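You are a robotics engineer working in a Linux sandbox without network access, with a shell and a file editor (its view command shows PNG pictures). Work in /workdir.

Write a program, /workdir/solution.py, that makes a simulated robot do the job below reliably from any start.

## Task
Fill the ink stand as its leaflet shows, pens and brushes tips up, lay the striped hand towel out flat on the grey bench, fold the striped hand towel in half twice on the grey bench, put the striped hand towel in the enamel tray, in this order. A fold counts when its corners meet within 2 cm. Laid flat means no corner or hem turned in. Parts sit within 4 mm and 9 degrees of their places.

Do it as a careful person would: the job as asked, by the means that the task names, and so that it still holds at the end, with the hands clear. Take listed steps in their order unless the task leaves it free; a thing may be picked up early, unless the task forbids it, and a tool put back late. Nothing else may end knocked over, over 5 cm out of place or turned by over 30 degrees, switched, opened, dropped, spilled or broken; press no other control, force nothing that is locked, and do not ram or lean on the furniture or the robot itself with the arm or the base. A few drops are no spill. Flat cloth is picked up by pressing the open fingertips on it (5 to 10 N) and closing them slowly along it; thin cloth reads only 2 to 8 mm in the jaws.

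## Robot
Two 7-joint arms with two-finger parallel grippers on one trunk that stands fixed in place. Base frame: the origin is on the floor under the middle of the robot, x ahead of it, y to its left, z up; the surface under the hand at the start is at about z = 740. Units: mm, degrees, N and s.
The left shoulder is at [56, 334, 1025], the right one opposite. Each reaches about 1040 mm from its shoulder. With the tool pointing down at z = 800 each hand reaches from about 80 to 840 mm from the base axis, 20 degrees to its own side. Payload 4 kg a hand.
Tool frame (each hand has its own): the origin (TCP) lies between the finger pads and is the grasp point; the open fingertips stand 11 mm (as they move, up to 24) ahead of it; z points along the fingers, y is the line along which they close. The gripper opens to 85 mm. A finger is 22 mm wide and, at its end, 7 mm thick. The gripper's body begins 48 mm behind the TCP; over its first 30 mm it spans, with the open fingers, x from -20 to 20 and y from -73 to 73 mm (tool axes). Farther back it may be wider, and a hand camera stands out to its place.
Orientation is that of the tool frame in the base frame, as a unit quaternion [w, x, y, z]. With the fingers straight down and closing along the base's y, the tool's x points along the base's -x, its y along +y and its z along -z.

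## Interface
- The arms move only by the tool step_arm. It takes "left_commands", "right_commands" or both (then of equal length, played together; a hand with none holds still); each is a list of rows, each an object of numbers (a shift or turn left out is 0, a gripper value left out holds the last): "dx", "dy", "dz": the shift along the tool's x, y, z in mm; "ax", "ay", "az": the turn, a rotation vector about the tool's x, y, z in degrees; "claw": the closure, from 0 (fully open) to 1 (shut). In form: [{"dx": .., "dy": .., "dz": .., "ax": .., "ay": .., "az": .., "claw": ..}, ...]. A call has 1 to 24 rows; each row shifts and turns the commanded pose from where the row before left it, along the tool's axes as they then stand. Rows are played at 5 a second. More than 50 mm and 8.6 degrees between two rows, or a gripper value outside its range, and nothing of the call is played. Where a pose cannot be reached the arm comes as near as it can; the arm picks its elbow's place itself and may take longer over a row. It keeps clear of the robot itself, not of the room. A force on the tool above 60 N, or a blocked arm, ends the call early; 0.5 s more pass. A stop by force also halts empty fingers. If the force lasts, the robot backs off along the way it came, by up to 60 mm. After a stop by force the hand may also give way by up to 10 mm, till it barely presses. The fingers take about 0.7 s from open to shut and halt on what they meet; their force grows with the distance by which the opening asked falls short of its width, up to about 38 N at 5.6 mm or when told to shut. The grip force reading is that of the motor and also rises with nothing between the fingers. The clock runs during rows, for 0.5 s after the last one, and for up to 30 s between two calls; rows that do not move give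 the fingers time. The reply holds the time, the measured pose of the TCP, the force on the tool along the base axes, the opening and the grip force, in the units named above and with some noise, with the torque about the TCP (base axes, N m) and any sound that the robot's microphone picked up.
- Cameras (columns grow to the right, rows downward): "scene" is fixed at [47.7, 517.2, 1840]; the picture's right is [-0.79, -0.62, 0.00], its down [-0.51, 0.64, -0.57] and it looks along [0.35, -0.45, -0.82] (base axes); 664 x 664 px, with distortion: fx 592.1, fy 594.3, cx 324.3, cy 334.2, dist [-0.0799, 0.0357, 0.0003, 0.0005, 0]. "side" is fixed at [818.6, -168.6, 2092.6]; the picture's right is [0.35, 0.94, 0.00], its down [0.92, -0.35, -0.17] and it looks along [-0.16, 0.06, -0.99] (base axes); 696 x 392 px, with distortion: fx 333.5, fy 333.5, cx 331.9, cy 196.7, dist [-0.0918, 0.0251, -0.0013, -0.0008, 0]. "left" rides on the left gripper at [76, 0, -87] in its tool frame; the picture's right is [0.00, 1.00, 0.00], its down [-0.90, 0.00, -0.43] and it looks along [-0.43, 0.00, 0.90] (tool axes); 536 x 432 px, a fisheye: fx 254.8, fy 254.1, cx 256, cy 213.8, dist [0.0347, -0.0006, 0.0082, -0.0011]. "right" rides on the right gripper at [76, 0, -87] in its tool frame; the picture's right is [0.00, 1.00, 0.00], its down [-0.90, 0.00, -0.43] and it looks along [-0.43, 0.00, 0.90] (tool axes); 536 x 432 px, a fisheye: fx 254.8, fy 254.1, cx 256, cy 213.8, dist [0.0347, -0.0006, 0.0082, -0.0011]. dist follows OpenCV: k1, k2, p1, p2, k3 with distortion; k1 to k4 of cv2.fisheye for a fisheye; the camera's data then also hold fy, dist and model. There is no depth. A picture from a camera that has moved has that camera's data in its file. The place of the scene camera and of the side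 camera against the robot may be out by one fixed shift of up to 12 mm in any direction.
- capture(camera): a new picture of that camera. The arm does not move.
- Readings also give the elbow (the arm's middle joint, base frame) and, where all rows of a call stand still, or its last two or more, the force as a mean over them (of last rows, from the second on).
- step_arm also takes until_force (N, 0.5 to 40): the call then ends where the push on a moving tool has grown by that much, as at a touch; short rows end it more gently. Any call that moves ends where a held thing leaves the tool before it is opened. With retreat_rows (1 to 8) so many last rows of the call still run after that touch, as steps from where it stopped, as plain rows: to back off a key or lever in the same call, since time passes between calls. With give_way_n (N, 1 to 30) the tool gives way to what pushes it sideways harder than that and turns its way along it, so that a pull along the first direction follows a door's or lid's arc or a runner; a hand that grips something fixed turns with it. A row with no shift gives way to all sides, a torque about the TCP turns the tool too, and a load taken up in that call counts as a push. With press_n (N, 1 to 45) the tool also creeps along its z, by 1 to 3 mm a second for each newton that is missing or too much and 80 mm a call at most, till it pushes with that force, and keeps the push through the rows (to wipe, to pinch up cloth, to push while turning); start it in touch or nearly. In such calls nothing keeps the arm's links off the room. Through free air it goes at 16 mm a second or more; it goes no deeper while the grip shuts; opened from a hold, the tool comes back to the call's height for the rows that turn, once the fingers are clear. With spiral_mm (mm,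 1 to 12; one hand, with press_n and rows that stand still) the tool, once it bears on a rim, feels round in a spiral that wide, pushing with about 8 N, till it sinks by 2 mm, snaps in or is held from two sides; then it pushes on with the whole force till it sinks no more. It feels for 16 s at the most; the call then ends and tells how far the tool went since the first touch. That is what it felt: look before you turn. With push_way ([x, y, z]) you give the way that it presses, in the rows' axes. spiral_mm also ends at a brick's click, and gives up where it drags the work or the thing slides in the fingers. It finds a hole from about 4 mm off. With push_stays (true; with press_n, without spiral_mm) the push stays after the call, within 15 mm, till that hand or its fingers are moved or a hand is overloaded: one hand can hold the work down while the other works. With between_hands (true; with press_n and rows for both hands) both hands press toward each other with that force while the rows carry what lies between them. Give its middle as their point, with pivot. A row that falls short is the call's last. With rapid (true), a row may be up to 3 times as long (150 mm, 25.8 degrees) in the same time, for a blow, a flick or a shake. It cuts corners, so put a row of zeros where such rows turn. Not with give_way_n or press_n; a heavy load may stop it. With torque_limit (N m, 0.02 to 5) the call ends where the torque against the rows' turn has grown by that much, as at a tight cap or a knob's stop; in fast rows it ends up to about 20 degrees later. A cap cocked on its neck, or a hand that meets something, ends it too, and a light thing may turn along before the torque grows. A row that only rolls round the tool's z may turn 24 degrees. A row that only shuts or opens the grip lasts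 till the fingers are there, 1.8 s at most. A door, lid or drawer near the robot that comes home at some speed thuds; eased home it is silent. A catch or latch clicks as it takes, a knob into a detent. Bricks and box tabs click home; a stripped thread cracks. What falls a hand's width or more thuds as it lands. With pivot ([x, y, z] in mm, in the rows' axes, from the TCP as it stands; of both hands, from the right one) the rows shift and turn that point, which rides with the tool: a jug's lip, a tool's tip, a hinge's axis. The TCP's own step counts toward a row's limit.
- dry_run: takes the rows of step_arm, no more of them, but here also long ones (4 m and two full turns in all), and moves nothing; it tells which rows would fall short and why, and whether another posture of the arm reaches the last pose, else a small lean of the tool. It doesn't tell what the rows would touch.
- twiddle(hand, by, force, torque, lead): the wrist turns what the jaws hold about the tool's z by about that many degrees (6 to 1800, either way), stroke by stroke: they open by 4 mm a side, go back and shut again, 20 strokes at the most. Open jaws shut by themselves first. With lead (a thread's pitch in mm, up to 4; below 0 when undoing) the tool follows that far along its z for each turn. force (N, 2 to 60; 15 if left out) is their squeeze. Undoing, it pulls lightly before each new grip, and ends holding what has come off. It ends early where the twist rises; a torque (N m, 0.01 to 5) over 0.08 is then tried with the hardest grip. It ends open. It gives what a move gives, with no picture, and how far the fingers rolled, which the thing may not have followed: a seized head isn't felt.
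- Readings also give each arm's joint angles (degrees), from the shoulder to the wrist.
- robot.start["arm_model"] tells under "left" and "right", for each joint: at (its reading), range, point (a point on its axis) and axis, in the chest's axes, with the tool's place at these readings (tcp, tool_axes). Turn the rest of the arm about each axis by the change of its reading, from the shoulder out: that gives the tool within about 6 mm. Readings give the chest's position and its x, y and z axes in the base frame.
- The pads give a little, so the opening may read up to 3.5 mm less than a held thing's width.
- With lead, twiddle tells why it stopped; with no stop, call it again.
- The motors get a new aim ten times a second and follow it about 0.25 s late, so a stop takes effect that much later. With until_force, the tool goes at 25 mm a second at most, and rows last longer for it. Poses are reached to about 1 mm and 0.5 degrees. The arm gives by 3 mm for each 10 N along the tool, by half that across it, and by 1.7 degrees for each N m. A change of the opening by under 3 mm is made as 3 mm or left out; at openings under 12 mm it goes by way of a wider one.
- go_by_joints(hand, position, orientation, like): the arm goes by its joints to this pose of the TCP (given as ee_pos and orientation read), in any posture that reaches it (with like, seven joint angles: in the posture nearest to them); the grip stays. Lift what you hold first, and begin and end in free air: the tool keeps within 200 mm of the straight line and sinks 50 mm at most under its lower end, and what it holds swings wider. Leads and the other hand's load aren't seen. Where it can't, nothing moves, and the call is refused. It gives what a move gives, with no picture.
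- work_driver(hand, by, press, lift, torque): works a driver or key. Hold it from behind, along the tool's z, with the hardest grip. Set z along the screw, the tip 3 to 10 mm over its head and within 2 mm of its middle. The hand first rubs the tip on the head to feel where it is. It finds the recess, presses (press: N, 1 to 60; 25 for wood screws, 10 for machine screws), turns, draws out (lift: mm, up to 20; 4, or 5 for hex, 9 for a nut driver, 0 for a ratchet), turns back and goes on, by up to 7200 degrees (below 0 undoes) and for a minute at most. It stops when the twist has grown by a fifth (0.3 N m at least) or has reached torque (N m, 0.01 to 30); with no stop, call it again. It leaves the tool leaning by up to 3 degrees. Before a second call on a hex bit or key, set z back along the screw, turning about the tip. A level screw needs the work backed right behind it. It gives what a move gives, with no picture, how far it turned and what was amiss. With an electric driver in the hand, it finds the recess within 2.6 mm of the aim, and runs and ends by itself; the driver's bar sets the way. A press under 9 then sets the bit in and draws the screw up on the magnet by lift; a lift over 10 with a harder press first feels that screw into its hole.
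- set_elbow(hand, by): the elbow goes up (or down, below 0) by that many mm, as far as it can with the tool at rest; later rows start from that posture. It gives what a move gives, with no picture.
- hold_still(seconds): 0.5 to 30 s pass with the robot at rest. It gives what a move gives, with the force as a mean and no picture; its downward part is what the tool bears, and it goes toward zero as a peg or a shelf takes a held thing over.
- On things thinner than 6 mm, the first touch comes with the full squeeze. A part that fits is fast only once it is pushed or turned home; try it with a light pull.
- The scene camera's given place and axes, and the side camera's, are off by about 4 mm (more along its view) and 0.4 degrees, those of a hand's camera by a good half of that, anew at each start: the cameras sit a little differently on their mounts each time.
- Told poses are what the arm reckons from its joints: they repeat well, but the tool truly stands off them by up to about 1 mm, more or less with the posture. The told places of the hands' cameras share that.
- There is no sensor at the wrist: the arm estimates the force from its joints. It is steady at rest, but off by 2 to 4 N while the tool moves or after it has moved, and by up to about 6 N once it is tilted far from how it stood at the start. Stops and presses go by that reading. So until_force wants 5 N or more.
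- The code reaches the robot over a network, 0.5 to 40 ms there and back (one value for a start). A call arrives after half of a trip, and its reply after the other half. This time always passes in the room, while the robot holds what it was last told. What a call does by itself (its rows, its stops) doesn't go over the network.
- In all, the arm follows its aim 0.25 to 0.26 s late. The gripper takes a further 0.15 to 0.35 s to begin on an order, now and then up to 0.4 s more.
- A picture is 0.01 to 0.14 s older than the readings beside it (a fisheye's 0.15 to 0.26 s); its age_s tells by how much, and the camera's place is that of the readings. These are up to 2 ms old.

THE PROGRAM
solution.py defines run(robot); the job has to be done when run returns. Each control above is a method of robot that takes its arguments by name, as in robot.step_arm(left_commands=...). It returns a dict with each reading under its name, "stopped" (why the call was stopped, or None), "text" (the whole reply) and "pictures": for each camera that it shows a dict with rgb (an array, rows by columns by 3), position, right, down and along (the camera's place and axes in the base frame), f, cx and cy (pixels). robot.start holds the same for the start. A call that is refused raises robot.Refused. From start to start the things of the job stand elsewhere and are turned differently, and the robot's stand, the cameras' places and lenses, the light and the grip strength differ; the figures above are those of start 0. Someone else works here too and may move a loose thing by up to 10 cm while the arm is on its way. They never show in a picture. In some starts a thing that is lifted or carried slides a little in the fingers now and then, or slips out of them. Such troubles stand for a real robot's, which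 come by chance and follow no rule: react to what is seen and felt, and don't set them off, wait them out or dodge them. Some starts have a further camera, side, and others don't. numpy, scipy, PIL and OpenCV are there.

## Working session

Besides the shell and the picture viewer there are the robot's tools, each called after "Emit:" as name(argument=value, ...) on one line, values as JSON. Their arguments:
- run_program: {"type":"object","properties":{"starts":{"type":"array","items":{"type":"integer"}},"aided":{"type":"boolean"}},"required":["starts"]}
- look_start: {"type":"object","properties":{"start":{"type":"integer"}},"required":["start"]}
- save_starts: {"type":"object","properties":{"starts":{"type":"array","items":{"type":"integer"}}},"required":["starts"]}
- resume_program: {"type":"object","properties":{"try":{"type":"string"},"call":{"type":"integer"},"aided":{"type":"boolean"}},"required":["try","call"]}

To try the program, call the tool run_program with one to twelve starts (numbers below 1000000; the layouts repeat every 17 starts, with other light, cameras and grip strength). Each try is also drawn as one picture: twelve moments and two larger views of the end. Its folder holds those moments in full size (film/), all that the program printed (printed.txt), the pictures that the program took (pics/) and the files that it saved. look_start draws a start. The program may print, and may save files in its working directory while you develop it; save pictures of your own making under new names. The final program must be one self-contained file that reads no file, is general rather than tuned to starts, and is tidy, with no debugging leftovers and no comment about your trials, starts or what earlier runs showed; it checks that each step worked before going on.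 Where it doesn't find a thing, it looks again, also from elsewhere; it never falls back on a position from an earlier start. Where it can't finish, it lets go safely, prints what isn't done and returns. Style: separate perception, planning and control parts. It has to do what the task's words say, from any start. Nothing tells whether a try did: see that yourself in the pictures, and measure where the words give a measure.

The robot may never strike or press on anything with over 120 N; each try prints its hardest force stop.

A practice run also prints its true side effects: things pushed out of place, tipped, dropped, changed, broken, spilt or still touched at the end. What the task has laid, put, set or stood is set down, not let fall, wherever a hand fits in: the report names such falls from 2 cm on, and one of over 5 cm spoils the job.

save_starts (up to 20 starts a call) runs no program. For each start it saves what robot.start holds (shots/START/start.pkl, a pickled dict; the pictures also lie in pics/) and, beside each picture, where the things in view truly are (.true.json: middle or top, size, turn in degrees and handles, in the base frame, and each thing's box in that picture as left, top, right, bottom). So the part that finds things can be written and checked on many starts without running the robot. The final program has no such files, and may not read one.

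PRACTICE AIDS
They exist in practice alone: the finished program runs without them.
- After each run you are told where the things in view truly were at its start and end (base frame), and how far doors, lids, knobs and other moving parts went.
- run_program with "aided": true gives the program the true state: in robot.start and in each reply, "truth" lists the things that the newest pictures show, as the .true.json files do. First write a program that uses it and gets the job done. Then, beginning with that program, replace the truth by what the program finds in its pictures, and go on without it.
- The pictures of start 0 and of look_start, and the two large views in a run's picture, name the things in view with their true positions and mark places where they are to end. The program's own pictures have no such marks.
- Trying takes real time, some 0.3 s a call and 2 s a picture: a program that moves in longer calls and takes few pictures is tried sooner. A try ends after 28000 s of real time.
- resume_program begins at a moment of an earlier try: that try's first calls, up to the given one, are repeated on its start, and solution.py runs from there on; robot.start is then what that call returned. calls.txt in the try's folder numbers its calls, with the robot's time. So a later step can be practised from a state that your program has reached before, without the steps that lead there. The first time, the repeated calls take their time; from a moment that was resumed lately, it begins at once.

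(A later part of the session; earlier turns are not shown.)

```bash
cd /workdir && cat src/e3_towel.py
```

```text
class TowelWork:
    """Looking at the towel and taking hold of it, for the three steps that handle it."""

    def __init__(self, worker):
        self.worker, self.hands = worker, worker.hands
        self.holds = {}
        worker.survey()
        self.settle()

    @property
    def scene(self):
        return self.worker.scene

    def settle(self):
        """Choose where the towel is to lie, from the latest survey."""
        self.solid = Relief(self.scene, towel=False)
        self.place = flat_place(self.solid, self.scene)
        self.edge = level_frame((self.scene.front, self.place.point[1]), BENCH_Z, 0.0)

    def find(self):
        """The towel and its free corners. Where it does not show, the whole bench is looked over again."""
        for aside in (0.0, 45.0, -45.0):
            middle = self.scene.towel_middle()
            if middle is not None:
                cloth, corners = self.inspect("right", middle if distance(middle, self.place.point) > 70.0 else self.place.point[:2])
                if cloth.area > 0.15 * TOWEL_LENGTH * TOWEL_WIDTH:
                    return cloth, corners
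            self.worker.survey(aside)
            self.settle()
        raise Unfinished("the towel was not found on the bench")

    def inspect(self, hand, middle):
        """The towel and its free corners, from two looks."""
        cloths = []
        if not self.holds:
            self.worker.make_way_for(hand, Relief(self.scene))
        for aside in (70.0, -20.0):
            pose = viewpoint(hand, self.solid, middle + [0.0, aside * SIDE[hand]], 345.0, 0.0, tilts=(8.0, 20.0))
            if pose is not None:
                self.worker.reach(hand, pose, Relief(self.scene), opening=85.0)
            cloths.append(Cloth(self.worker.look(hand), self.scene, middle))
        corners = [seen_twice(first, second, corner) for first, second in zip(cloths, cloths[::-1]) for corner in first.corners()]
        corners.sort(key=lambda corner: -corner.score)
        corners = [corner for index, corner in enumerate(corners) if all(distance(corner.point, other.point) > 15.0 for other in corners[:index])]
        self.scene.towel_seen(cloths[-1])
        note("inspect", hand, cloths[-1], corners)
        return cloths[-1], corners

    def easiest(self, holds, route_for):
        """Of several holds for one hand, the one that strains the arm least on the route to come."""
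        def strain(hold):
            path = path_through(hold.hand, [hold.tool, hold.tool, *route_for(hold)])
            return max(-2.0, self.hands.arms[hold.hand].best_posture(self.hands.joints(hold.hand), path, self.solid.wall)[1])

        return min(holds, key=strain) if len(holds) > 1 else holds[0]

    def holding(self, hand):
        return hand in self.holds and 0.5 < self.hands.opening(hand) < 30.0

    def take(self, holds, route_for):
        """Pinch the towel with one hand or both; tell whether all have hold."""
        hands, relief = self.hands, Relief(self.scene)
        if len(holds) == 1 and not self.holds:
            self.worker.make_way_for(holds[0].hand, relief)
        for hold in sorted(holds, key=lambda hold: hold.hand != "right"):
            above = hold.tool.shifted(UP * (35.0 if hold.corner else 75.0))
            if not self.worker.reach(hold.hand, above, relief, opening=hold.opening, then=[hold.tool, *route_for(hold)]):
                return False
        held = self.worker.pinch({hold.hand: hold.tool for hold in holds}, holds[0].opening, {hold.hand: hold.shift for hold in holds}, holds[0].grip)
        self.holds.update({hold.hand: hold for hold in holds})
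        note("took", {hold.hand: (hands.opening(hold.hand), hold.corner and (hold.corner.free, kind_of(hold.corner)[1] * SIDE[hold.hand])) for hold in holds})
        return held

    def carry(self, route_for, step=25.0, **options):
        """Take every holding hand along its route; tell whether they all got there with the towel."""
        stopped = self.hands.follow({hand: route_for(hold) for hand, hold in self.holds.items()}, step=step, **options)
        self.scene.towel_moved(self.place)
        return stopped is None and all(map(self.holding, self.holds))

    def shake(self, swing):
        """Loosen the folds of the hanging towel."""
        aim = dict(self.hands.aim)
        return self.carry(lambda hold: [aim[hold.hand].shifted(np.multiply(swing, share)) for share in (1, -1, 1, -1, 1, -1, 0, 0)], 140.0, rapid=True)

    def let_go(self, *hands):
        if hands:
            self.hands.stay(hands, 2, opening=30.0)
            self.hands.follow({hand: [self.hands.aim[hand].shifted(UP * 60.0 - self.hands.aim[hand].axes[:, 2] * 30.0)] for hand in hands}, step=25.0)
        for hand in hands:
            del self.holds[hand]

    def give_up_holds(self):
        """Whatever still hangs from the hands is first laid in the middle of its place."""
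        hands, place = self.hands, self.place
        for _ in range(3):
            self.let_go(*[hand for hand in self.holds if not self.holding(hand)])
            tips = [tip_of(hands.aim[hand]) for hand in self.holds]
            if all(tip[2] < BENCH_Z + 30.0 and tip[0] > self.scene.front + 10.0 for tip in tips):
                break
            if len(tips) == 2:
                span = distance(*tips) - 15.0
                self.carry(lambda hold: [*diagonal_route(hold, place, span, True)[:-1], hold.pose(place, 85.0, span / 2, 20.0)])
                continue
            self.worker.make_way_for(next(iter(self.holds)), Relief(self.scene))
            drawn_out = tips[0][2] < BENCH_Z + 70.0 and tips[0][0] > self.scene.front + 30.0
            self.carry(lambda hold: ([] if drawn_out else raise_route(hold, place, hands.aim[hold.hand]) + draw_route(hold, place))
                       + [hold.pose(place, 20.0, 150.0, 18.0, (10.0, 0.0))])
        self.let_go(*self.holds)


class Spreader:
    """The second step: find the two corners of a long hem, let the towel hang from them and lay it out."""

    def __init__(self, work):
        self.work, self.hands = work, work.hands
        self.diagonal_end = None

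    def run(self):
        """The frame of the towel once it lies flat on the bench."""
        work, slides, sweeps, setbacks, pair = self.work, 0, 0, 0, None
        for _ in range(24):
            cloth, corners = work.find()
            frame, missing = open_frame(cloth, corners)
            note("open", frame, missing)
            if frame is not None:
                outline, wanted = (footprint(each, (TOWEL_WIDTH, TOWEL_LENGTH)) for each in (frame, work.place))
                off = np.linalg.norm(outline - wanted, axis=1).max()
                if slides < 3 and off < 170.0 and (outline[:, 0].min() < work.scene.front + 2.0 or (missing and off > 22.0)):
                    self.slide(frame, work.place.shifted([3.0, 0.0, 0.0]))
                    slides += 1
                    continue
                if not missing:
                    return frame
                if sweeps < len(missing):
                    self.sweep_out(frame, *missing[sweeps % len(missing)])
                    sweeps += 1
                    continue
                corners = self.hem_with(frame, *missing[0])
            slides = sweeps = 0
            setbacks += frame is None
            corners = [corner for corner in corners if corner.score > 0.55 and corner.height < 14.0 and (frame is not None or setbacks % 4)]
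            pair = self.long_pair(corners) if frame is not None or pair is None else None
            if pair is None:
                self.work_from_one_corner(cloth, corners)
            elif work.take(pair, self.spread_route):
                self.stretch_and_lay()
            work.give_up_holds()
        raise Unfinished("the towel is not laid out flat")

    @staticmethod
    def hem_with(frame, x, y):
        """The ends of a long hem, of which the one at y is turned in. Laid anew over the bench's edge, a corner that
        was turned under is scraped open or comes to lie on top."""
        turned, other = corner_of(frame, x, y), corner_of(frame, x, -y)
        turned.point, turned.striped = turned.inside(36.0, 0.0), True
        return [turned, other]

    def spread_route(self, hold):
        return [hang_pose(hold, self.work.place, LONG_SPAN), *edge_route(hold, self.work.edge, LONG_SPAN)]

    def long_pair(self, corners):
        """Holds for both hands on two corners whose long hems point at each other."""
        work, pairs = self.work, []
        for left in corners:
            for right in corners:
                across = left.point - right.point
                skew = max(angle_between(right.long, across), angle_between(left.long, -across))
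                if left.striped != right.striped and 160.0 < np.linalg.norm(across) < TOWEL_LENGTH + 12.0 and across[1] > 0.5 * abs(across[0]) and skew < 60.0:
                    pairs.append((0.01 * skew - left.score - right.score, left, right))
        for _, left, right in sorted(pairs, key=lambda pair: pair[0]):
            holds = [corner_holds(hand, corner, work.solid, work.scene) for hand, corner in zip(HANDS, (left, right))]
            if all(holds):
                pair = [work.easiest(choices, self.spread_route) for choices in holds]
                if hands_apart(pair[0].tool, pair[1].tool) > 35.0:
                    return pair
        return None

    def work_from_one_corner(self, cloth, corners):
        """The right hand keeps one corner while the left tries others. Drawn out, the towel ends in a corner;
        stretched between those two and laid down, it shows the other two."""
        work, place = self.work, self.work.place

        def route(hold):
            return raise_route(hold, place, hold.tool) + draw_route(hold, place) + self.spread_route(hold)

        choices = [corner_holds("right", corner, work.solid, work.scene) for corner in sorted(corners, key=lambda corner: -corner_merit(corner))]
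        choices += [plain_holds("right", point, work.solid, work.scene) for point in cloth.tips()]
        anchor = next((work.easiest(holds, route) for holds in choices if holds), None)
        if anchor is None or not work.take([anchor], route) or not work.carry(lambda hold: raise_route(hold, place, hold.tool), 30.0):
            return
        if not work.shake([0.0, 45.0, 40.0]) or not work.carry(lambda hold: draw_route(hold, place), 30.0) or anchor.corner is None or self.hands.opening("right") > 4.5:
            return
        self.diagonal_end = None
        for _ in range(3):
            second = self.second_hold(anchor, *work.inspect("left", place.point[:2]))
            if second is None:
                return
            if not work.take([second], self.spread_route):
                work.let_go(*work.holds.keys() & {"left"})
            elif not self.stretch_and_lay():
                return

    def second_hold(self, anchor, cloth, corners):
        """A hold for the left hand on the other corner of the held hem, or else on the far end of the towel."""
        work, held = self.work, self.hands.aim["right"]
        others = [corner for corner in corners if corner.striped != anchor.corner.striped and corner.score > 0.5 and corner.height < 14.0]
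        others.sort(key=lambda corner: (distance(corner.point, held.point) > TOWEL_LENGTH + 5.0) - corner_merit(corner))
        tips = sorted(cloth.tips(), key=lambda point: -distance(point, held.point))
        if self.diagonal_end is not None:
            others = [corner for corner in others if distance(corner.point, self.diagonal_end) > 75.0]
            tips = [point for point in tips if distance(point, self.diagonal_end) > 75.0]
        choices = [corner_holds("left", corner, work.solid, work.scene) for corner in others]
        choices += [plain_holds("left", point, work.solid, work.scene) for point in tips[:2]]
        choices = [[hold for hold in holds if hands_apart(hold.tool, held) > 35.0 and distance(hold.tool.point, held.point) > 170.0] for holds in choices]
        return next((work.easiest(holds, self.spread_route) for holds in choices if holds), None)

    def stretch(self):
        """Lift the towel, pull it taut and shake it; the span between the hands, or None."""
        work, hands, place = self.work, self.hands, self.work.place
        span = np.clip(distance(hands.aim["left"].point, hands.aim["right"].point) - 25.0, 235.0, 370.0)
        if not work.carry(lambda hold: [hang_pose(hold, place, span)]):
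            return None
        hands.rest()
        work.carry(lambda hold: [hang_pose(hold, place, 435.0)], 5.0, until_force=6.0)
        span = distance(tip_of(hands.pose("left")), tip_of(hands.pose("right"))) - 6.0
        note("stretched", span)
        if all(map(work.holding, HANDS)) and work.carry(lambda hold: [hang_pose(hold, place, span - 35.0)]) and work.shake([50.0, 0.0, 35.0]):
            note("shaken")
            return span
        return None

    def stretch_and_lay(self):
        """Lay down what the hands hold. Unless it was a long hem, the right hand keeps its hold and True is returned."""
        work, place = self.work, self.work.place
        span = self.stretch()
        if span is None:
            return False
        if -55.0 < span - LONG_SPAN < 35.0:
            if not work.carry(lambda hold: edge_route(hold, work.edge, span)[:2]):
                return False
            if self.trails_open():
                self.lay_over_edge(span)
                return False
        away = kind_of(work.holds["right"].corner)[1] < 0
        if not work.carry(lambda hold: [hang_pose(hold, place, span), *diagonal_route(hold, place, span, away)]):
            return False
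        self.diagonal_end = tip_of(self.hands.aim["left"]) if span > LONG_SPAN + 35.0 else None
        work.let_go("left")
        return True

    def trails_open(self):
        """Whether the whole lower hem trails far behind the hands, so that the towel will stay on the bench when let go."""
        for hand in HANDS:
            tip = tip_of(self.hands.aim[hand])[:2]
            cloth = Cloth(self.work.worker.look(hand), self.work.scene, tip + [60.0, -100.0 * SIDE[hand]])
            wide = cloth.covered(tip + grid([50.0, 65.0, 80.0], -SIDE[hand] * np.array([35.0, 90.0, 150.0]))) > 0.9
            note("trail", hand, cloth, wide, [int(cloth.plan.xy[:, 0, 0][cloth.mask[:, int(cloth.plan.cells(tip - [0, SIDE[hand] * y])[0])]].max(initial=0) - tip[0]) for y in (35, 90, 150)])
            if not wide:
                return False
        return True

    def lay_over_edge(self, span):
        """A pinched hem stays turned in. Let go over the bench's edge it falls open; the towel is slid back later."""
        work = self.work
        if work.carry(lambda hold: edge_route(hold, work.edge, span)[2:]):
            self.hands.stay(HANDS, 4, opening=34.0)
            self.hands.follow({hand: [self.hands.aim[hand].shifted(UP * 50.0)] for hand in HANDS}, step=20.0)
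            work.holds.clear()
            note("released")

    def slide(self, frame, goal):
        """Draw the open towel from one frame to another under the closed fingertips of both hands."""
        work, hands, poses = self.work, self.hands, {}
        for hand in HANDS:
            spot = [TOWEL_WIDTH / 2 - 45.0, SIDE[hand] * (TOWEL_LENGTH / 2 - 48.0), 0.0]
            poses[hand] = sliding_poses(hand, frame.place(spot), goal.place(spot), facing_and_lean(hand, hands.aim[hand].axes)[0], work.solid)
        for hand in HANDS[::-1]:
            if poses[hand] is None or not work.worker.reach(hand, poses[hand][0].shifted(UP * 25.0), work.solid, opening=0.0, then=poses[hand]):
                return
        hands.follow({hand: poses[hand][:1] for hand in HANDS}, until_force=8.0)
        hands.stay(HANDS, 4, press_n=6.0)
        hands.follow({hand: [hands.aim[hand].shifted(end.point - start.point)] for hand, (start, end) in poses.items()}, step=10.0, press_n=6.0)
        hands.follow({hand: [hands.aim[hand].shifted(UP * 40.0)] for hand in HANDS}, step=20.0)
        hands.forget_press(HANDS)
        note("slid")

    def sweep_out(self, frame, x, y):
        """One hand pins the towel while the other strokes outward just above it, to turn back a corner that lies on top."""
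        work, hands = self.work, self.hands
        hand, other = HANDS if y > 0 else HANDS[::-1]
        pin = frame.place([0.0, -y * (TOWEL_LENGTH / 2 - 60.0), 0.0])
        poses = {other: sliding_poses(other, pin, pin, 0.0, work.solid), hand: sweeping_poses(hand, corner_of(frame, x, y), 0.0, work.solid)}
        for each in HANDS[::-1]:
            if poses[each] is None or not work.worker.reach(each, poses[each][0].shifted(UP * 25.0), work.solid, opening=0.0, then=poses[each]):
                return
        for each in (other, hand):
            hands.move(each, poses[each][0].shifted(-UP * 8.0), until_force=7.0)
        start, end = (pose.at_height(hands.pose(hand).point[2] + 2.0) for pose in poses[hand])
        hands.move(hand, start, end, step=10.0)
        hands.follow({each: [hands.aim[each].shifted(UP * 40.0)] for each in HANDS}, step=20.0)
        note("swept")


class Folder:
    """The last two steps. A fold is made by lifting the towel at its middle line and laying it down again."""

    def __init__(self, work):
        self.work, self.hands = work, work.hands

    def run(self, flat):
        """Tell whether the towel lies in the tray, folded twice."""
        solid = self.work.solid
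        crease, span = level_frame(flat.point, BENCH_Z, flat.yaw + 90.0), TOWEL_WIDTH - 2 * HEM_OFFSET
        half = self.fold(crease, crease_holds(crease, span, HEM_OPENING, 0.0, solid), span, TOWEL_LENGTH / 2, 63.0)
        if half is None or not half.measures(TOWEL_WIDTH, TOWEL_LENGTH / 2, 99.0):
            return False
        span = TOWEL_LENGTH / 2 - HEM_OFFSET - CREASE_OFFSET
        crease = level_frame(half.frame.place([half.depth / 2 - CREASE_OFFSET - span / 2, 0.0, 0.0]), BENCH_Z, half.frame.yaw + 90.0)
        packet = self.fold(crease, crease_holds(crease, span, 50.0, TWO_LAYER_GRIP, solid), span, TOWEL_WIDTH / 2, 50.0)
        return packet is not None and packet.measures(TOWEL_LENGTH / 2, TOWEL_WIDTH / 2, 99.0) and self.put_in_tray(packet)

    def fold(self, crease, holds, span, depth, sink):
        """The hands turn the towel in the air, so that it ends with the new crease away from the robot. Return its outline, or None."""
        work, edge = self.work, self.work.edge
        plan = best_drape([Drape(crease, edge.shifted([depth + ahead, 0.0, 0.0]), span - 2.0, depth - 14.0, lean, edge, sink)
                           for lean in (40.0, 34.0, 28.0, 22.0, 15.0) for ahead in (6.0, -6.0)], holds, work.solid)
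        note("fold plan", [hold.tilt for hold in holds], plan.lean, plan.end, plan.spare(holds, work.solid))
        if not self.take_all_layers(holds, plan.route) or not work.carry(plan.route, 20.0):
            return None
        note("fold laid", plan.lean)
        self.hands.stay(HANDS, 2, opening=plan.OPENING)
        self.hands.follow({hand: plan.retreat(hold) for hand, hold in work.holds.items()}, step=15.0)
        work.holds.clear()
        return self.outline(plan.end.place([10.0 - depth / 2, 0.0, 0.0]))

    def take_all_layers(self, holds, route_for):
        """A pinch that reads too thin is spread out and made anew."""
        work = self.work
        for _ in range(3):
            if work.take(holds, route_for):
                return True
            if not work.holds:
                break
            work.worker.unpinch(list(work.holds), holds[0].opening)
            work.holds.clear()
        return False

    def look_down(self, point):
        work = self.work
        return work.worker.look_down("right", point, 345.0, Relief(work.scene), facing=0.0, tilts=(8.0, 20.0)) or work.worker.look("right")

    def outline(self, middle):
        """The folded towel as it lies about `middle`."""
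        cloth = Cloth(self.look_down(middle), self.work.scene, middle[:2], BENCH_Z + 5.0)
        self.work.scene.towel_seen(cloth)
        folded = Folded.of(cloth)
        note("fold seen", cloth, folded and folded.frame, folded and folded.breadth, folded and folded.depth, folded and 100 * folded.filled)
        return folded

    def look_at_tray(self):
        """Update the tray's frame from a look at it, or else from a survey."""
        work = self.work
        for aside in (0.0, 45.0, -45.0):
            tray = work.scene.tray
            if tray is not None:
                tray = find_tray(Plan.around([self.look_down(tray.point)], tray.point, 250.0, BENCH_Z + 20.0, 2.0))
            if tray is not None:
                work.scene.tray = tray
                return
            work.worker.survey(aside)
        if work.scene.tray is None:
            raise Unfinished("the enamel tray was not found")

    def put_in_tray(self, packet):
        """The folded towel is pinched at one end and drawn into the tray."""
        work, hands = self.work, self.hands
        self.look_at_tray()
        tray, start = work.scene.tray, leading_end(packet)
        hold = Hold("right", trailing_pose(start, 0.0, 12.0), RIDGE_OPENING, np.zeros(2), grip=FOUR_LAYER_GRIP)
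        routes = tray_routes(start, tray)
        route = next((route for route in routes if all(reachable("right", pose, 135.0) for pose in route)), routes[-1])
        if not self.take_all_layers([hold], lambda _: route) or not work.carry(lambda _: route, 15.0):
            return False
        work.worker.unpinch(["right"], RIDGE_OPENING)
        work.holds.clear()
        cloth = Cloth(self.look_down(tray.point), work.scene, tray.point[:2], TRAY_FLOOR + 8.0, tray=True)
        note("fold seen", cloth, "in tray", tray, lies_in_tray(cloth, tray))
        return lies_in_tray(cloth, tray)
```

```bash
cd /workdir && cat src/c2_towel.py src/e4_job.py src/d_hands.py
```

```text
# --------------------------------------------------------------------------------------
# Planning: the towel
# --------------------------------------------------------------------------------------

HEM_OPENING, HEM_DEPTH, HEM_OFFSET, CREASE_OFFSET = 44.0, 27.0, 13.0, 22.0
LONG_SPAN = TOWEL_LENGTH - 2 * HEM_OFFSET
PAST_EDGE, EDGE_CLEARANCE, EDGE_LEAN = 20.0, 45.0, 32.0
RIDGE_OPENING, RIDGE_INSET = 78.0, 16.0
TWO_LAYER_GRIP, FOUR_LAYER_GRIP = 3.3, 7.6


def tip_pose(point, facing, lean=(0.0, 0.0)):
    """The tool pose that has the closed fingertips at a point."""
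    axes = tool_axes(facing, lean)
    return Pose(np.asarray(point, float) - axes[:, 2] * FINGER_REACH, axes)


def tip_of(pose):
    return pose.place(UP * FINGER_REACH)


def flat_place(relief, scene):
    """The frame of the open towel on the bench, x along its stripes, with the most room for it and the fingers."""
    shares = np.linspace(-0.5, 0.5, 15)
    sides = [(grid([-0.5], shares), 9.0), (grid([0.5], shares), 30.0), (grid(shares, [-0.5, 0.5]), 14.0)]
    rim = np.vstack([points for points, _ in sides]) * [TOWEL_WIDTH, TOWEL_LENGTH]
    wanted = np.concatenate([np.full(len(points), room) for points, room in sides])
    middles = grid(scene.front + TOWEL_WIDTH / 2 + np.arange(4.0, 90.0, 3.0), scene.stand.point[1] + np.arange(-150.0, 200.0, 4.0))
    best = None
    for yaw in np.arange(-16.0, 16.1, 2.0):
        spare = relief.plan.values(relief.room, middles[:, None] + rim @ turn_z(yaw)[:2, :2].T) - wanted
        scores = -np.log(np.exp(-spare / 6.0).sum(1)) * 6.0 - 0.15 * abs(yaw)
        if best is None or scores.max() > best[0]:
            best = scores.max(), level_frame(middles[scores.argmax()], BENCH_Z, yaw)
    return best[1]


@dataclass
class Hold:
    """A pinch on the towel: where the tool presses, how it shifts while the jaws close, and how far they close."""
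    hand: str
    tool: Pose
    opening: float
    shift: np.ndarray
    camera_inward: bool = True
    corner: Corner = None
    tilt: float = 0.0
    grip: float = 0.0

    def pose(self, frame, x, y, height, lean=(0.0, 0.0)):
        """The tool over a point of a frame with its jaws closing along x; y, also of the lean, is towards the hand's own side."""
        side = SIDE[self.hand]
        axes = frame.axes @ turn([0.0, lean[0], 0.0]) @ tool_axes(-90.0 * side * (1.0 if self.camera_inward else -1.0), (0.0, side * (lean[1] + self.tilt)))
        return Pose(frame.place([x, y * side, height]) - axes[:, 2] * FINGER_REACH, axes)

    def near_pose(self, frame, x, y, height, lean=0.0):
        """Close to the robot the wrist has to lean ahead: as little as will do."""
        poses = [self.pose(frame, x, y, height, (more, 0.0)) for more in np.arange(lean, max(lean, 44.0) + 1.0, 2.0)]
        return next((pose for pose in poses if reachable(self.hand, pose.shifted([-6.0, 0.0, 0.0]), 180.0)), poses[-1])


def pinch_pose(hand, point, facing, opening, relief, scene):
    """A tool with both open fingertips just over the ground, leaning only about the line of its jaws; None if there is none."""
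    floor = scene.floor_under(point)
    for tilt in (0.0, 7.0, -7.0, 14.0, -14.0, 21.0, -21.0):
        tool = tip_pose(at(point - way(facing) * 0.3 * tilt, floor + 5.0 + 0.2 * abs(tilt)), facing, way(facing) * tilt)
        fingers = tool.place(box_points((-4, -opening / 2 - 5, FINGER_REACH), (4, opening / 2 + 5, FINGER_REACH)))
        if reachable(hand, tool, 130.0) and fingers[:, 0].min() > scene.front and relief.clearance(tool, hand_points(opening + 2.0)) > 2.0:
            return tool
    return None


def corner_holds(hand, corner, relief, scene):
    """At a corner, closing across its long hem. Where little of it lies free, the outer finger sweeps it up from the bench."""
    depth, shift = (HEM_DEPTH, 0.0) if corner.free > 46.0 else (HEM_DEPTH - 13.0, HEM_OPENING / 2)
    point, holds = corner.inside(HEM_OFFSET, depth), []
    for inward in (True, False):
        tool = pinch_pose(hand, point, heading(corner.long * (1.0 if inward else -1.0)), HEM_OPENING, relief, scene)
        if tool is not None:
            holds.append(Hold(hand, tool, HEM_OPENING, corner.short * shift, inward, corner))
    return holds


def plain_holds(hand, point, relief, scene):
    """From above on whatever lies there, with the jaws turned any way."""
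    pointing = heading(at(point, 0.0) - shoulder(hand))
    tools = [pinch_pose(hand, point, pointing + turned, HEM_OPENING, relief, scene) for turned in (0.0, 45.0, -45.0, 90.0, -90.0)]
    return [Hold(hand, tool, HEM_OPENING, np.zeros(2)) for tool in tools if tool is not None][:1]


def sliding_poses(hand, start, goal, facing, relief):
    """Closed fingertips over two points of the bench, turned alike and as near to `facing` as may be; None if there are none."""
    for lean in (0.0, 10.0, 20.0):
        for turned in (0.0, 45.0, -45.0, 90.0, -90.0, 135.0, -135.0, 180.0):
            poses = [tip_pose(at(point, BENCH_Z + 6.0), facing + turned, (lean, 0.0)) for point in (start, goal)]
            if all(reachable(hand, pose, 130.0) and relief.clearance(pose, hand_points(0.0)) > 2.0 for pose in poses):
                return poses
    return None


def sweeping_poses(hand, corner, facing, relief):
    """From the towel out over a corner, as far as there is room."""
    choices = (sliding_poses(hand, corner.inside(55.0, 55.0), corner.inside(end, end), facing, relief) for end in (-4.0, 4.0, 12.0))
    return next((poses for poses in choices if poses is not None), None)


def hands_apart(first, second):
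    """The least distance between two hands at these tool poses."""
    points = hand_points(HEM_OPENING)
    return float(np.linalg.norm(first.place(points)[:, None] - second.place(points), axis=-1).min())


def raise_route(hold, place, tool):
    """Up from where the tool is, till the towel hangs free from one hand."""
    start = place.local(tip_of(tool))
    return [hold.pose(place, 0.4 * start[0], 0.5 * start[1] * SIDE[hold.hand], 230.0, (0.0, 10.0)),
            hold.pose(place, -5.0, -190.0, 465.0, (0.0, 30.0))]


def draw_route(hold, place):
    """Down towards the hand's own side, so that the towel trails out on the bench."""
    return [hold.pose(place, -5.0, -170.0, 400.0, (0.0, 30.0)), hold.pose(place, 10.0, 255.0, 62.0, (0.0, 10.0))]


def hang_pose(hold, place, span):
    return hold.pose(place, -20.0, span / 2, 285.0, (12.0, 0.0))


def diagonal_route(hold, place, span, away):
    """Lay what hangs between the hands on the bench, going away from the robot or towards it."""
    if not away:
        return [hold.pose(place, TOWEL_WIDTH / 2, span / 2, 235.0, (5.0, 0.0)), hold.near_pose(place, -100.0, span / 2, 36.0)]
    return [hold.pose(place, -TOWEL_WIDTH / 2 - 35.0, span / 2, 255.0, (22.0, 0.0)),
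            hold.pose(place, -TOWEL_WIDTH / 2 - 25.0, span / 2, 212.0, (22.0, 0.0)),
            hold.pose(place, 50.0, span / 2, 58.0, (8.0, 0.0)),
            hold.pose(place, 95.0, span / 2, 36.0, (5.0, 0.0))]


def edge_route(hold, edge, span):
    """From the far side, past a place to look from, to just beyond the bench's front edge."""
    top, end = hold.pose(edge, TOWEL_WIDTH + 22.0, span / 2, 255.0, (5.0, 0.0)), hold.near_pose(edge, -PAST_EDGE, span / 2, 14.0)
    return [top, line_of(hold.hand, top, end, 3)[1], end]


@dataclass
class Drape:
    """How to lift the towel by a crease and lay it down again, drawn out along the x of `end`.

    `start` and `end` are frames with their origin between the hands, which are `span` apart along y; `length` hangs
    below them. The lower hem is sunk by `sink` beyond an `edge` and drawn over it, so that it cannot tuck under.
    """
    start: Pose
    end: Pose
    span: float
    length: float
    lean: float
    edge: Pose
    sink: float

    OPENING = 22.0

    def low(self, hold):
        """The height of the fingertips' middle when the lower one is just over the ground."""
        return 4.0 + (self.OPENING / 2 + 7.0) * np.sin(np.radians(self.lean)) + 0.1 * abs(hold.tilt)

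    def lift_route(self, hold):
        """Up till the towel hangs free, and round to beyond the edge."""
        shift, swing = self.edge.place([-EDGE_CLEARANCE, 0.0, 0.0]) - self.start.point, wrap(self.edge.yaw - self.start.yaw)
        return [hold.pose(level_frame(self.start.point + shift * share, self.edge.point[2], self.start.yaw + swing * share),
                          0.0, self.span / 2, self.length + 42.0, (EDGE_LEAN * share, 0.0)) for share in np.linspace(0.0, 1.0, 5)]

    def lay_route(self, hold):
        half, low, radius = self.span / 2, self.low(hold), self.length - self.sink
        arc = [(-EDGE_CLEARANCE, radius), (0.0, radius), *(way(angle) * radius for angle in (60.0, 35.0))]
        ending = [(-20.0, low + 14.0, self.lean), (0.0, low, self.lean)]
        return [*(hold.pose(self.edge, x, half, height, (EDGE_LEAN, 0.0)) for x, height in arc),
                *(hold.pose(self.end, x, half, height, (lean, 0.0)) for x, height, lean in ending)]

    def route(self, hold):
        return self.lift_route(hold) + self.lay_route(hold)

    def retreat(self, hold):
        """Off the cloth along the fingers without lifting it, then up."""
        lean = self.lean
        ahead, up = np.sin(np.radians(lean)) * 36.0, np.cos(np.radians(lean)) * 24.0
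        return [hold.pose(self.end, ahead, self.span / 2, self.low(hold) + up, (0.8 * lean, 0.0)),
                hold.pose(self.end, 1.2 * ahead, self.span / 2, self.low(hold) + 75.0, (0.5 * lean, 0.0))]

    def spare(self, holds, relief):
        """The room that the hands have at the end, in mm; far below 0 if it is out of reach."""
        body = hand_points(self.OPENING)
        body = body[body[:, 2] < 0.0]
        return min(relief.clearance(pose, body) if reachable(hold.hand, pose, 135.0) else -500.0
                   for hold in holds for pose in self.lay_route(hold)[4:] + self.retreat(hold))


def best_drape(plans, holds, relief):
    """The first of these plans that leaves the hands room, or else the least cramped."""
    return max(plans, key=lambda plan: min(6.0, plan.spare(holds, relief)))


def crease_holds(crease, span, opening, grip, relief):
    """Both hands on a crease that is to be, the left at its near end, with their wrists tilted clear of each other and of things."""
    body = hand_points(opening)
    body = body[body[:, 2] < 0.0]

    def hold_at(hand, tilt):
        hold = Hold(hand, None, opening, np.zeros(2), hand == "left", None, tilt, grip)
        hold.tool = hold.pose(crease, 0.0, span / 2, 5.0 + 0.1 * abs(tilt))
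        return hold

    def merit(holds):
        room = min(relief.clearance(hold.tool, body) if reachable(hold.hand, hold.tool) else -500.0 for hold in holds)
        return min(room, hands_apart(*(hold.tool for hold in holds)) - 18.0, 8.0) - 0.05 * sum(abs(hold.tilt) for hold in holds)

    return max(([hold_at("left", left), hold_at("right", right)] for left in (0.0, 7.0, 14.0, 21.0) for right in (0.0, 7.0, -7.0, -14.0)), key=merit)


def trailing_pose(frame, x, height, lean=0.0):
    """The fingertips over the x of a frame, the jaws closing across it and the camera looking back."""
    axes = frame.axes @ turn([0.0, lean, 0.0]) @ tool_axes(180.0)
    return Pose(frame.place([x, 0.0, height]) - axes[:, 2] * FINGER_REACH, axes)


def leading_end(packet):
    """Where to pinch a ridge into the folded towel's right end, as a frame with x pointing out of that end."""
    return level_frame(packet.frame.place([packet.depth / 2 - TOWEL_WIDTH / 4 - 2.0, RIDGE_INSET - packet.breadth / 2, 0.0]), BENCH_Z, packet.frame.yaw - 90.0)


def tray_routes(start, tray):
    """Ways to draw the folded towel over the tray's side and across it. It stays low, for hanging free it would curl up."""
    middle = level_frame(tray.point, TRAY_FLOOR, wrap(tray.yaw, 180.0) - 90.0)
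    end, routes = TRAY_SIZE[1] / 2 - RIDGE_INSET - 7.0, []
    for aside in sorted((-25.0, 0.0, 25.0), key=lambda aside: abs(aside - middle.local(start.point)[1])):
        across = middle.shifted(middle.axes[:, 1] * aside)
        before = np.clip(across.local(start.point)[0] + 50.0, -135.0, -95.0)
        steps = [(before, 62.0, -20.0), (-70.0, 62.0, -20.0), (25.0, 52.0, -15.0), (end, 30.0, -5.0), (end, 12.0, 0.0)]
        routes.append([trailing_pose(start, 0.0, 56.0, -16.0), *(trailing_pose(across, *step) for step in steps)])
    return routes


def put_towel_away(worker):
    """Lay the towel out, fold it and put it in the tray. After a fold that went wrong it is laid out anew."""
    work = TowelWork(worker)
    for _ in range(5):
        if Folder(work).run(Spreader(work).run()):
            return
        note("again")
        work.give_up_holds()
    raise Unfinished("the towel does not lie folded in the tray")


def run(robot):
    worker = Worker(robot)
    filler = StandFiller(worker)
    steps = [("fill the ink stand", filler.run),
             ("lay out the towel, fold it twice and put it in the tray", lambda: put_towel_away(worker)),
             ("see that the ink stand is still filled", filler.fill)]
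    try:
        worker.survey()
        while steps:
            steps[0][1]()
            del steps[0]
    except (Unfinished, robot.Refused) as trouble:
        print(f"Stopped, {trouble}. Not done: " + "; ".join(name for name, _ in steps) + ".")
    worker.stand_back()
# --------------------------------------------------------------------------------------
# Control: the arms
# --------------------------------------------------------------------------------------

class Hands:
    """Plays paths of tool poses on the arms and keeps track of the commanded poses."""

    ROWS_PER_CALL = 24

    def __init__(self, robot):
        self.robot = robot
        self.reading = robot.start
        self.arms = {hand: Arm(robot.start, hand) for hand in HANDS}
        self.aim = {hand: self.pose(hand) for hand in HANDS}

    def pose(self, hand):
        w, x, y, z = self.reading[hand + "_orientation"]
        return Pose(np.array(self.reading[hand + "_ee_pos"], float), Rotation.from_quat([x, y, z, w]).as_matrix())

    def joints(self, hand):
        return np.array(self.reading[hand + "_joint angles"], float)

    def opening(self, hand):
        return float(self.reading[hand + "_gripper_width"])

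    def grip_force(self, hand):
        return float(self.reading[hand + "_grasp_force"])

    def picture(self, camera):
        return self.robot.capture(camera=camera)["pictures"][camera]

    def rest(self, seconds=0.5):
        self.reading = {**self.reading, **self.robot.hold_still(seconds=seconds)}

    def forget_press(self, hands):
        """After a press the commanded pose is not known; in free air it is the measured one."""
        for hand in hands:
            self.aim[hand] = Pose(self.pose(hand).point, self.aim[hand].axes)

    def swing(self, hand, goal, joints):
        """Go by the joints into a posture, in as many parts as keep each near a straight line; tell whether it got there."""
        arm, first = self.arms[hand], self.joints(hand)
        bulge = np.linalg.norm(arm.links((first + joints) / 2)[0].point - (self.aim[hand].point + goal.point) / 2)
        parts = 1 + int(np.sqrt(bulge / 95.0))
        for part in range(1, parts + 1):
            like = first + (joints - first) * part / parts
            pose = goal if part == parts else arm.links(like)[0]
            x, y, z, w = Rotation.from_matrix(pose.axes).as_quat().tolist()
            try:
                reply = self.robot.go_by_joints(hand=hand, position=pose.point.tolist(), orientation=[w, x, y, z], like=like.tolist())
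            except self.robot.Refused:
                return False
            self.reading = {**self.reading, **reply}
            self.aim[hand] = self.pose(hand)
            if reply["stopped"]:
                return False
        return True

    def play(self, paths, openings=None, **options):
        """Play one pose per row for each hand in `paths`; return why it stopped, or None."""
        length = len(next(iter(paths.values())))
        for first in range(0, length, self.ROWS_PER_CALL):
            commands = {}
            for hand, path in paths.items():
                rows = []
                for index in range(first, min(length, first + self.ROWS_PER_CALL)):
                    last, pose = self.aim[hand], path[index]
                    swing = Rotation.from_matrix(last.axes.T @ pose.axes).as_rotvec(degrees=True)
                    row = dict(zip(("dx", "dy", "dz", "ax", "ay", "az"), map(float, [*last.local(pose.point), *swing])))
                    if openings is not None:
                        row["claw"] = float(np.clip(1.0 - openings[index] / 85.0, 0.0, 1.0))
                    rows.append(row)
                    self.aim[hand] = pose
                commands[hand + "_commands"] = rows
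            self.reading = self.robot.step_arm(**commands, **options)
            stopped = self.reading["stopped"] or ("out of reach" if "out of reach" in self.reading["text"] else None)
            for hand in paths:
                if stopped:
                    self.aim[hand] = self.pose(hand)
                elif "press_n" in options:
                    self.aim[hand] = Pose(self.pose(hand).point, self.aim[hand].axes)
            if stopped:
                return stopped
        return None

    def follow(self, routes, step=45.0, opening=None, **options):
        """Go through waypoints in straight lines; the hands pass theirs at the same time."""
        paths = {hand: [] for hand in routes}
        last = dict(self.aim)
        for waypoints in zip(*routes.values()):
            goals = dict(zip(routes, waypoints))
            rows = max(rows_needed(hand, last[hand], goals[hand], step) for hand in routes)
            for hand in routes:
                paths[hand] += line_of(hand, last[hand], goals[hand], rows)
            last.update(goals)
        length = len(next(iter(paths.values())))
        return self.play(paths, None if opening is None else [opening] * length, **options)

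    def move(self, hand, *waypoints, **options):
        return self.follow({hand: waypoints}, **options)

    def stay(self, hands, rows, opening=None, **options):
        paths = {hand: [self.aim[hand]] * rows for hand in hands}
        return self.play(paths, None if opening is None else [opening] * rows, **options)
```

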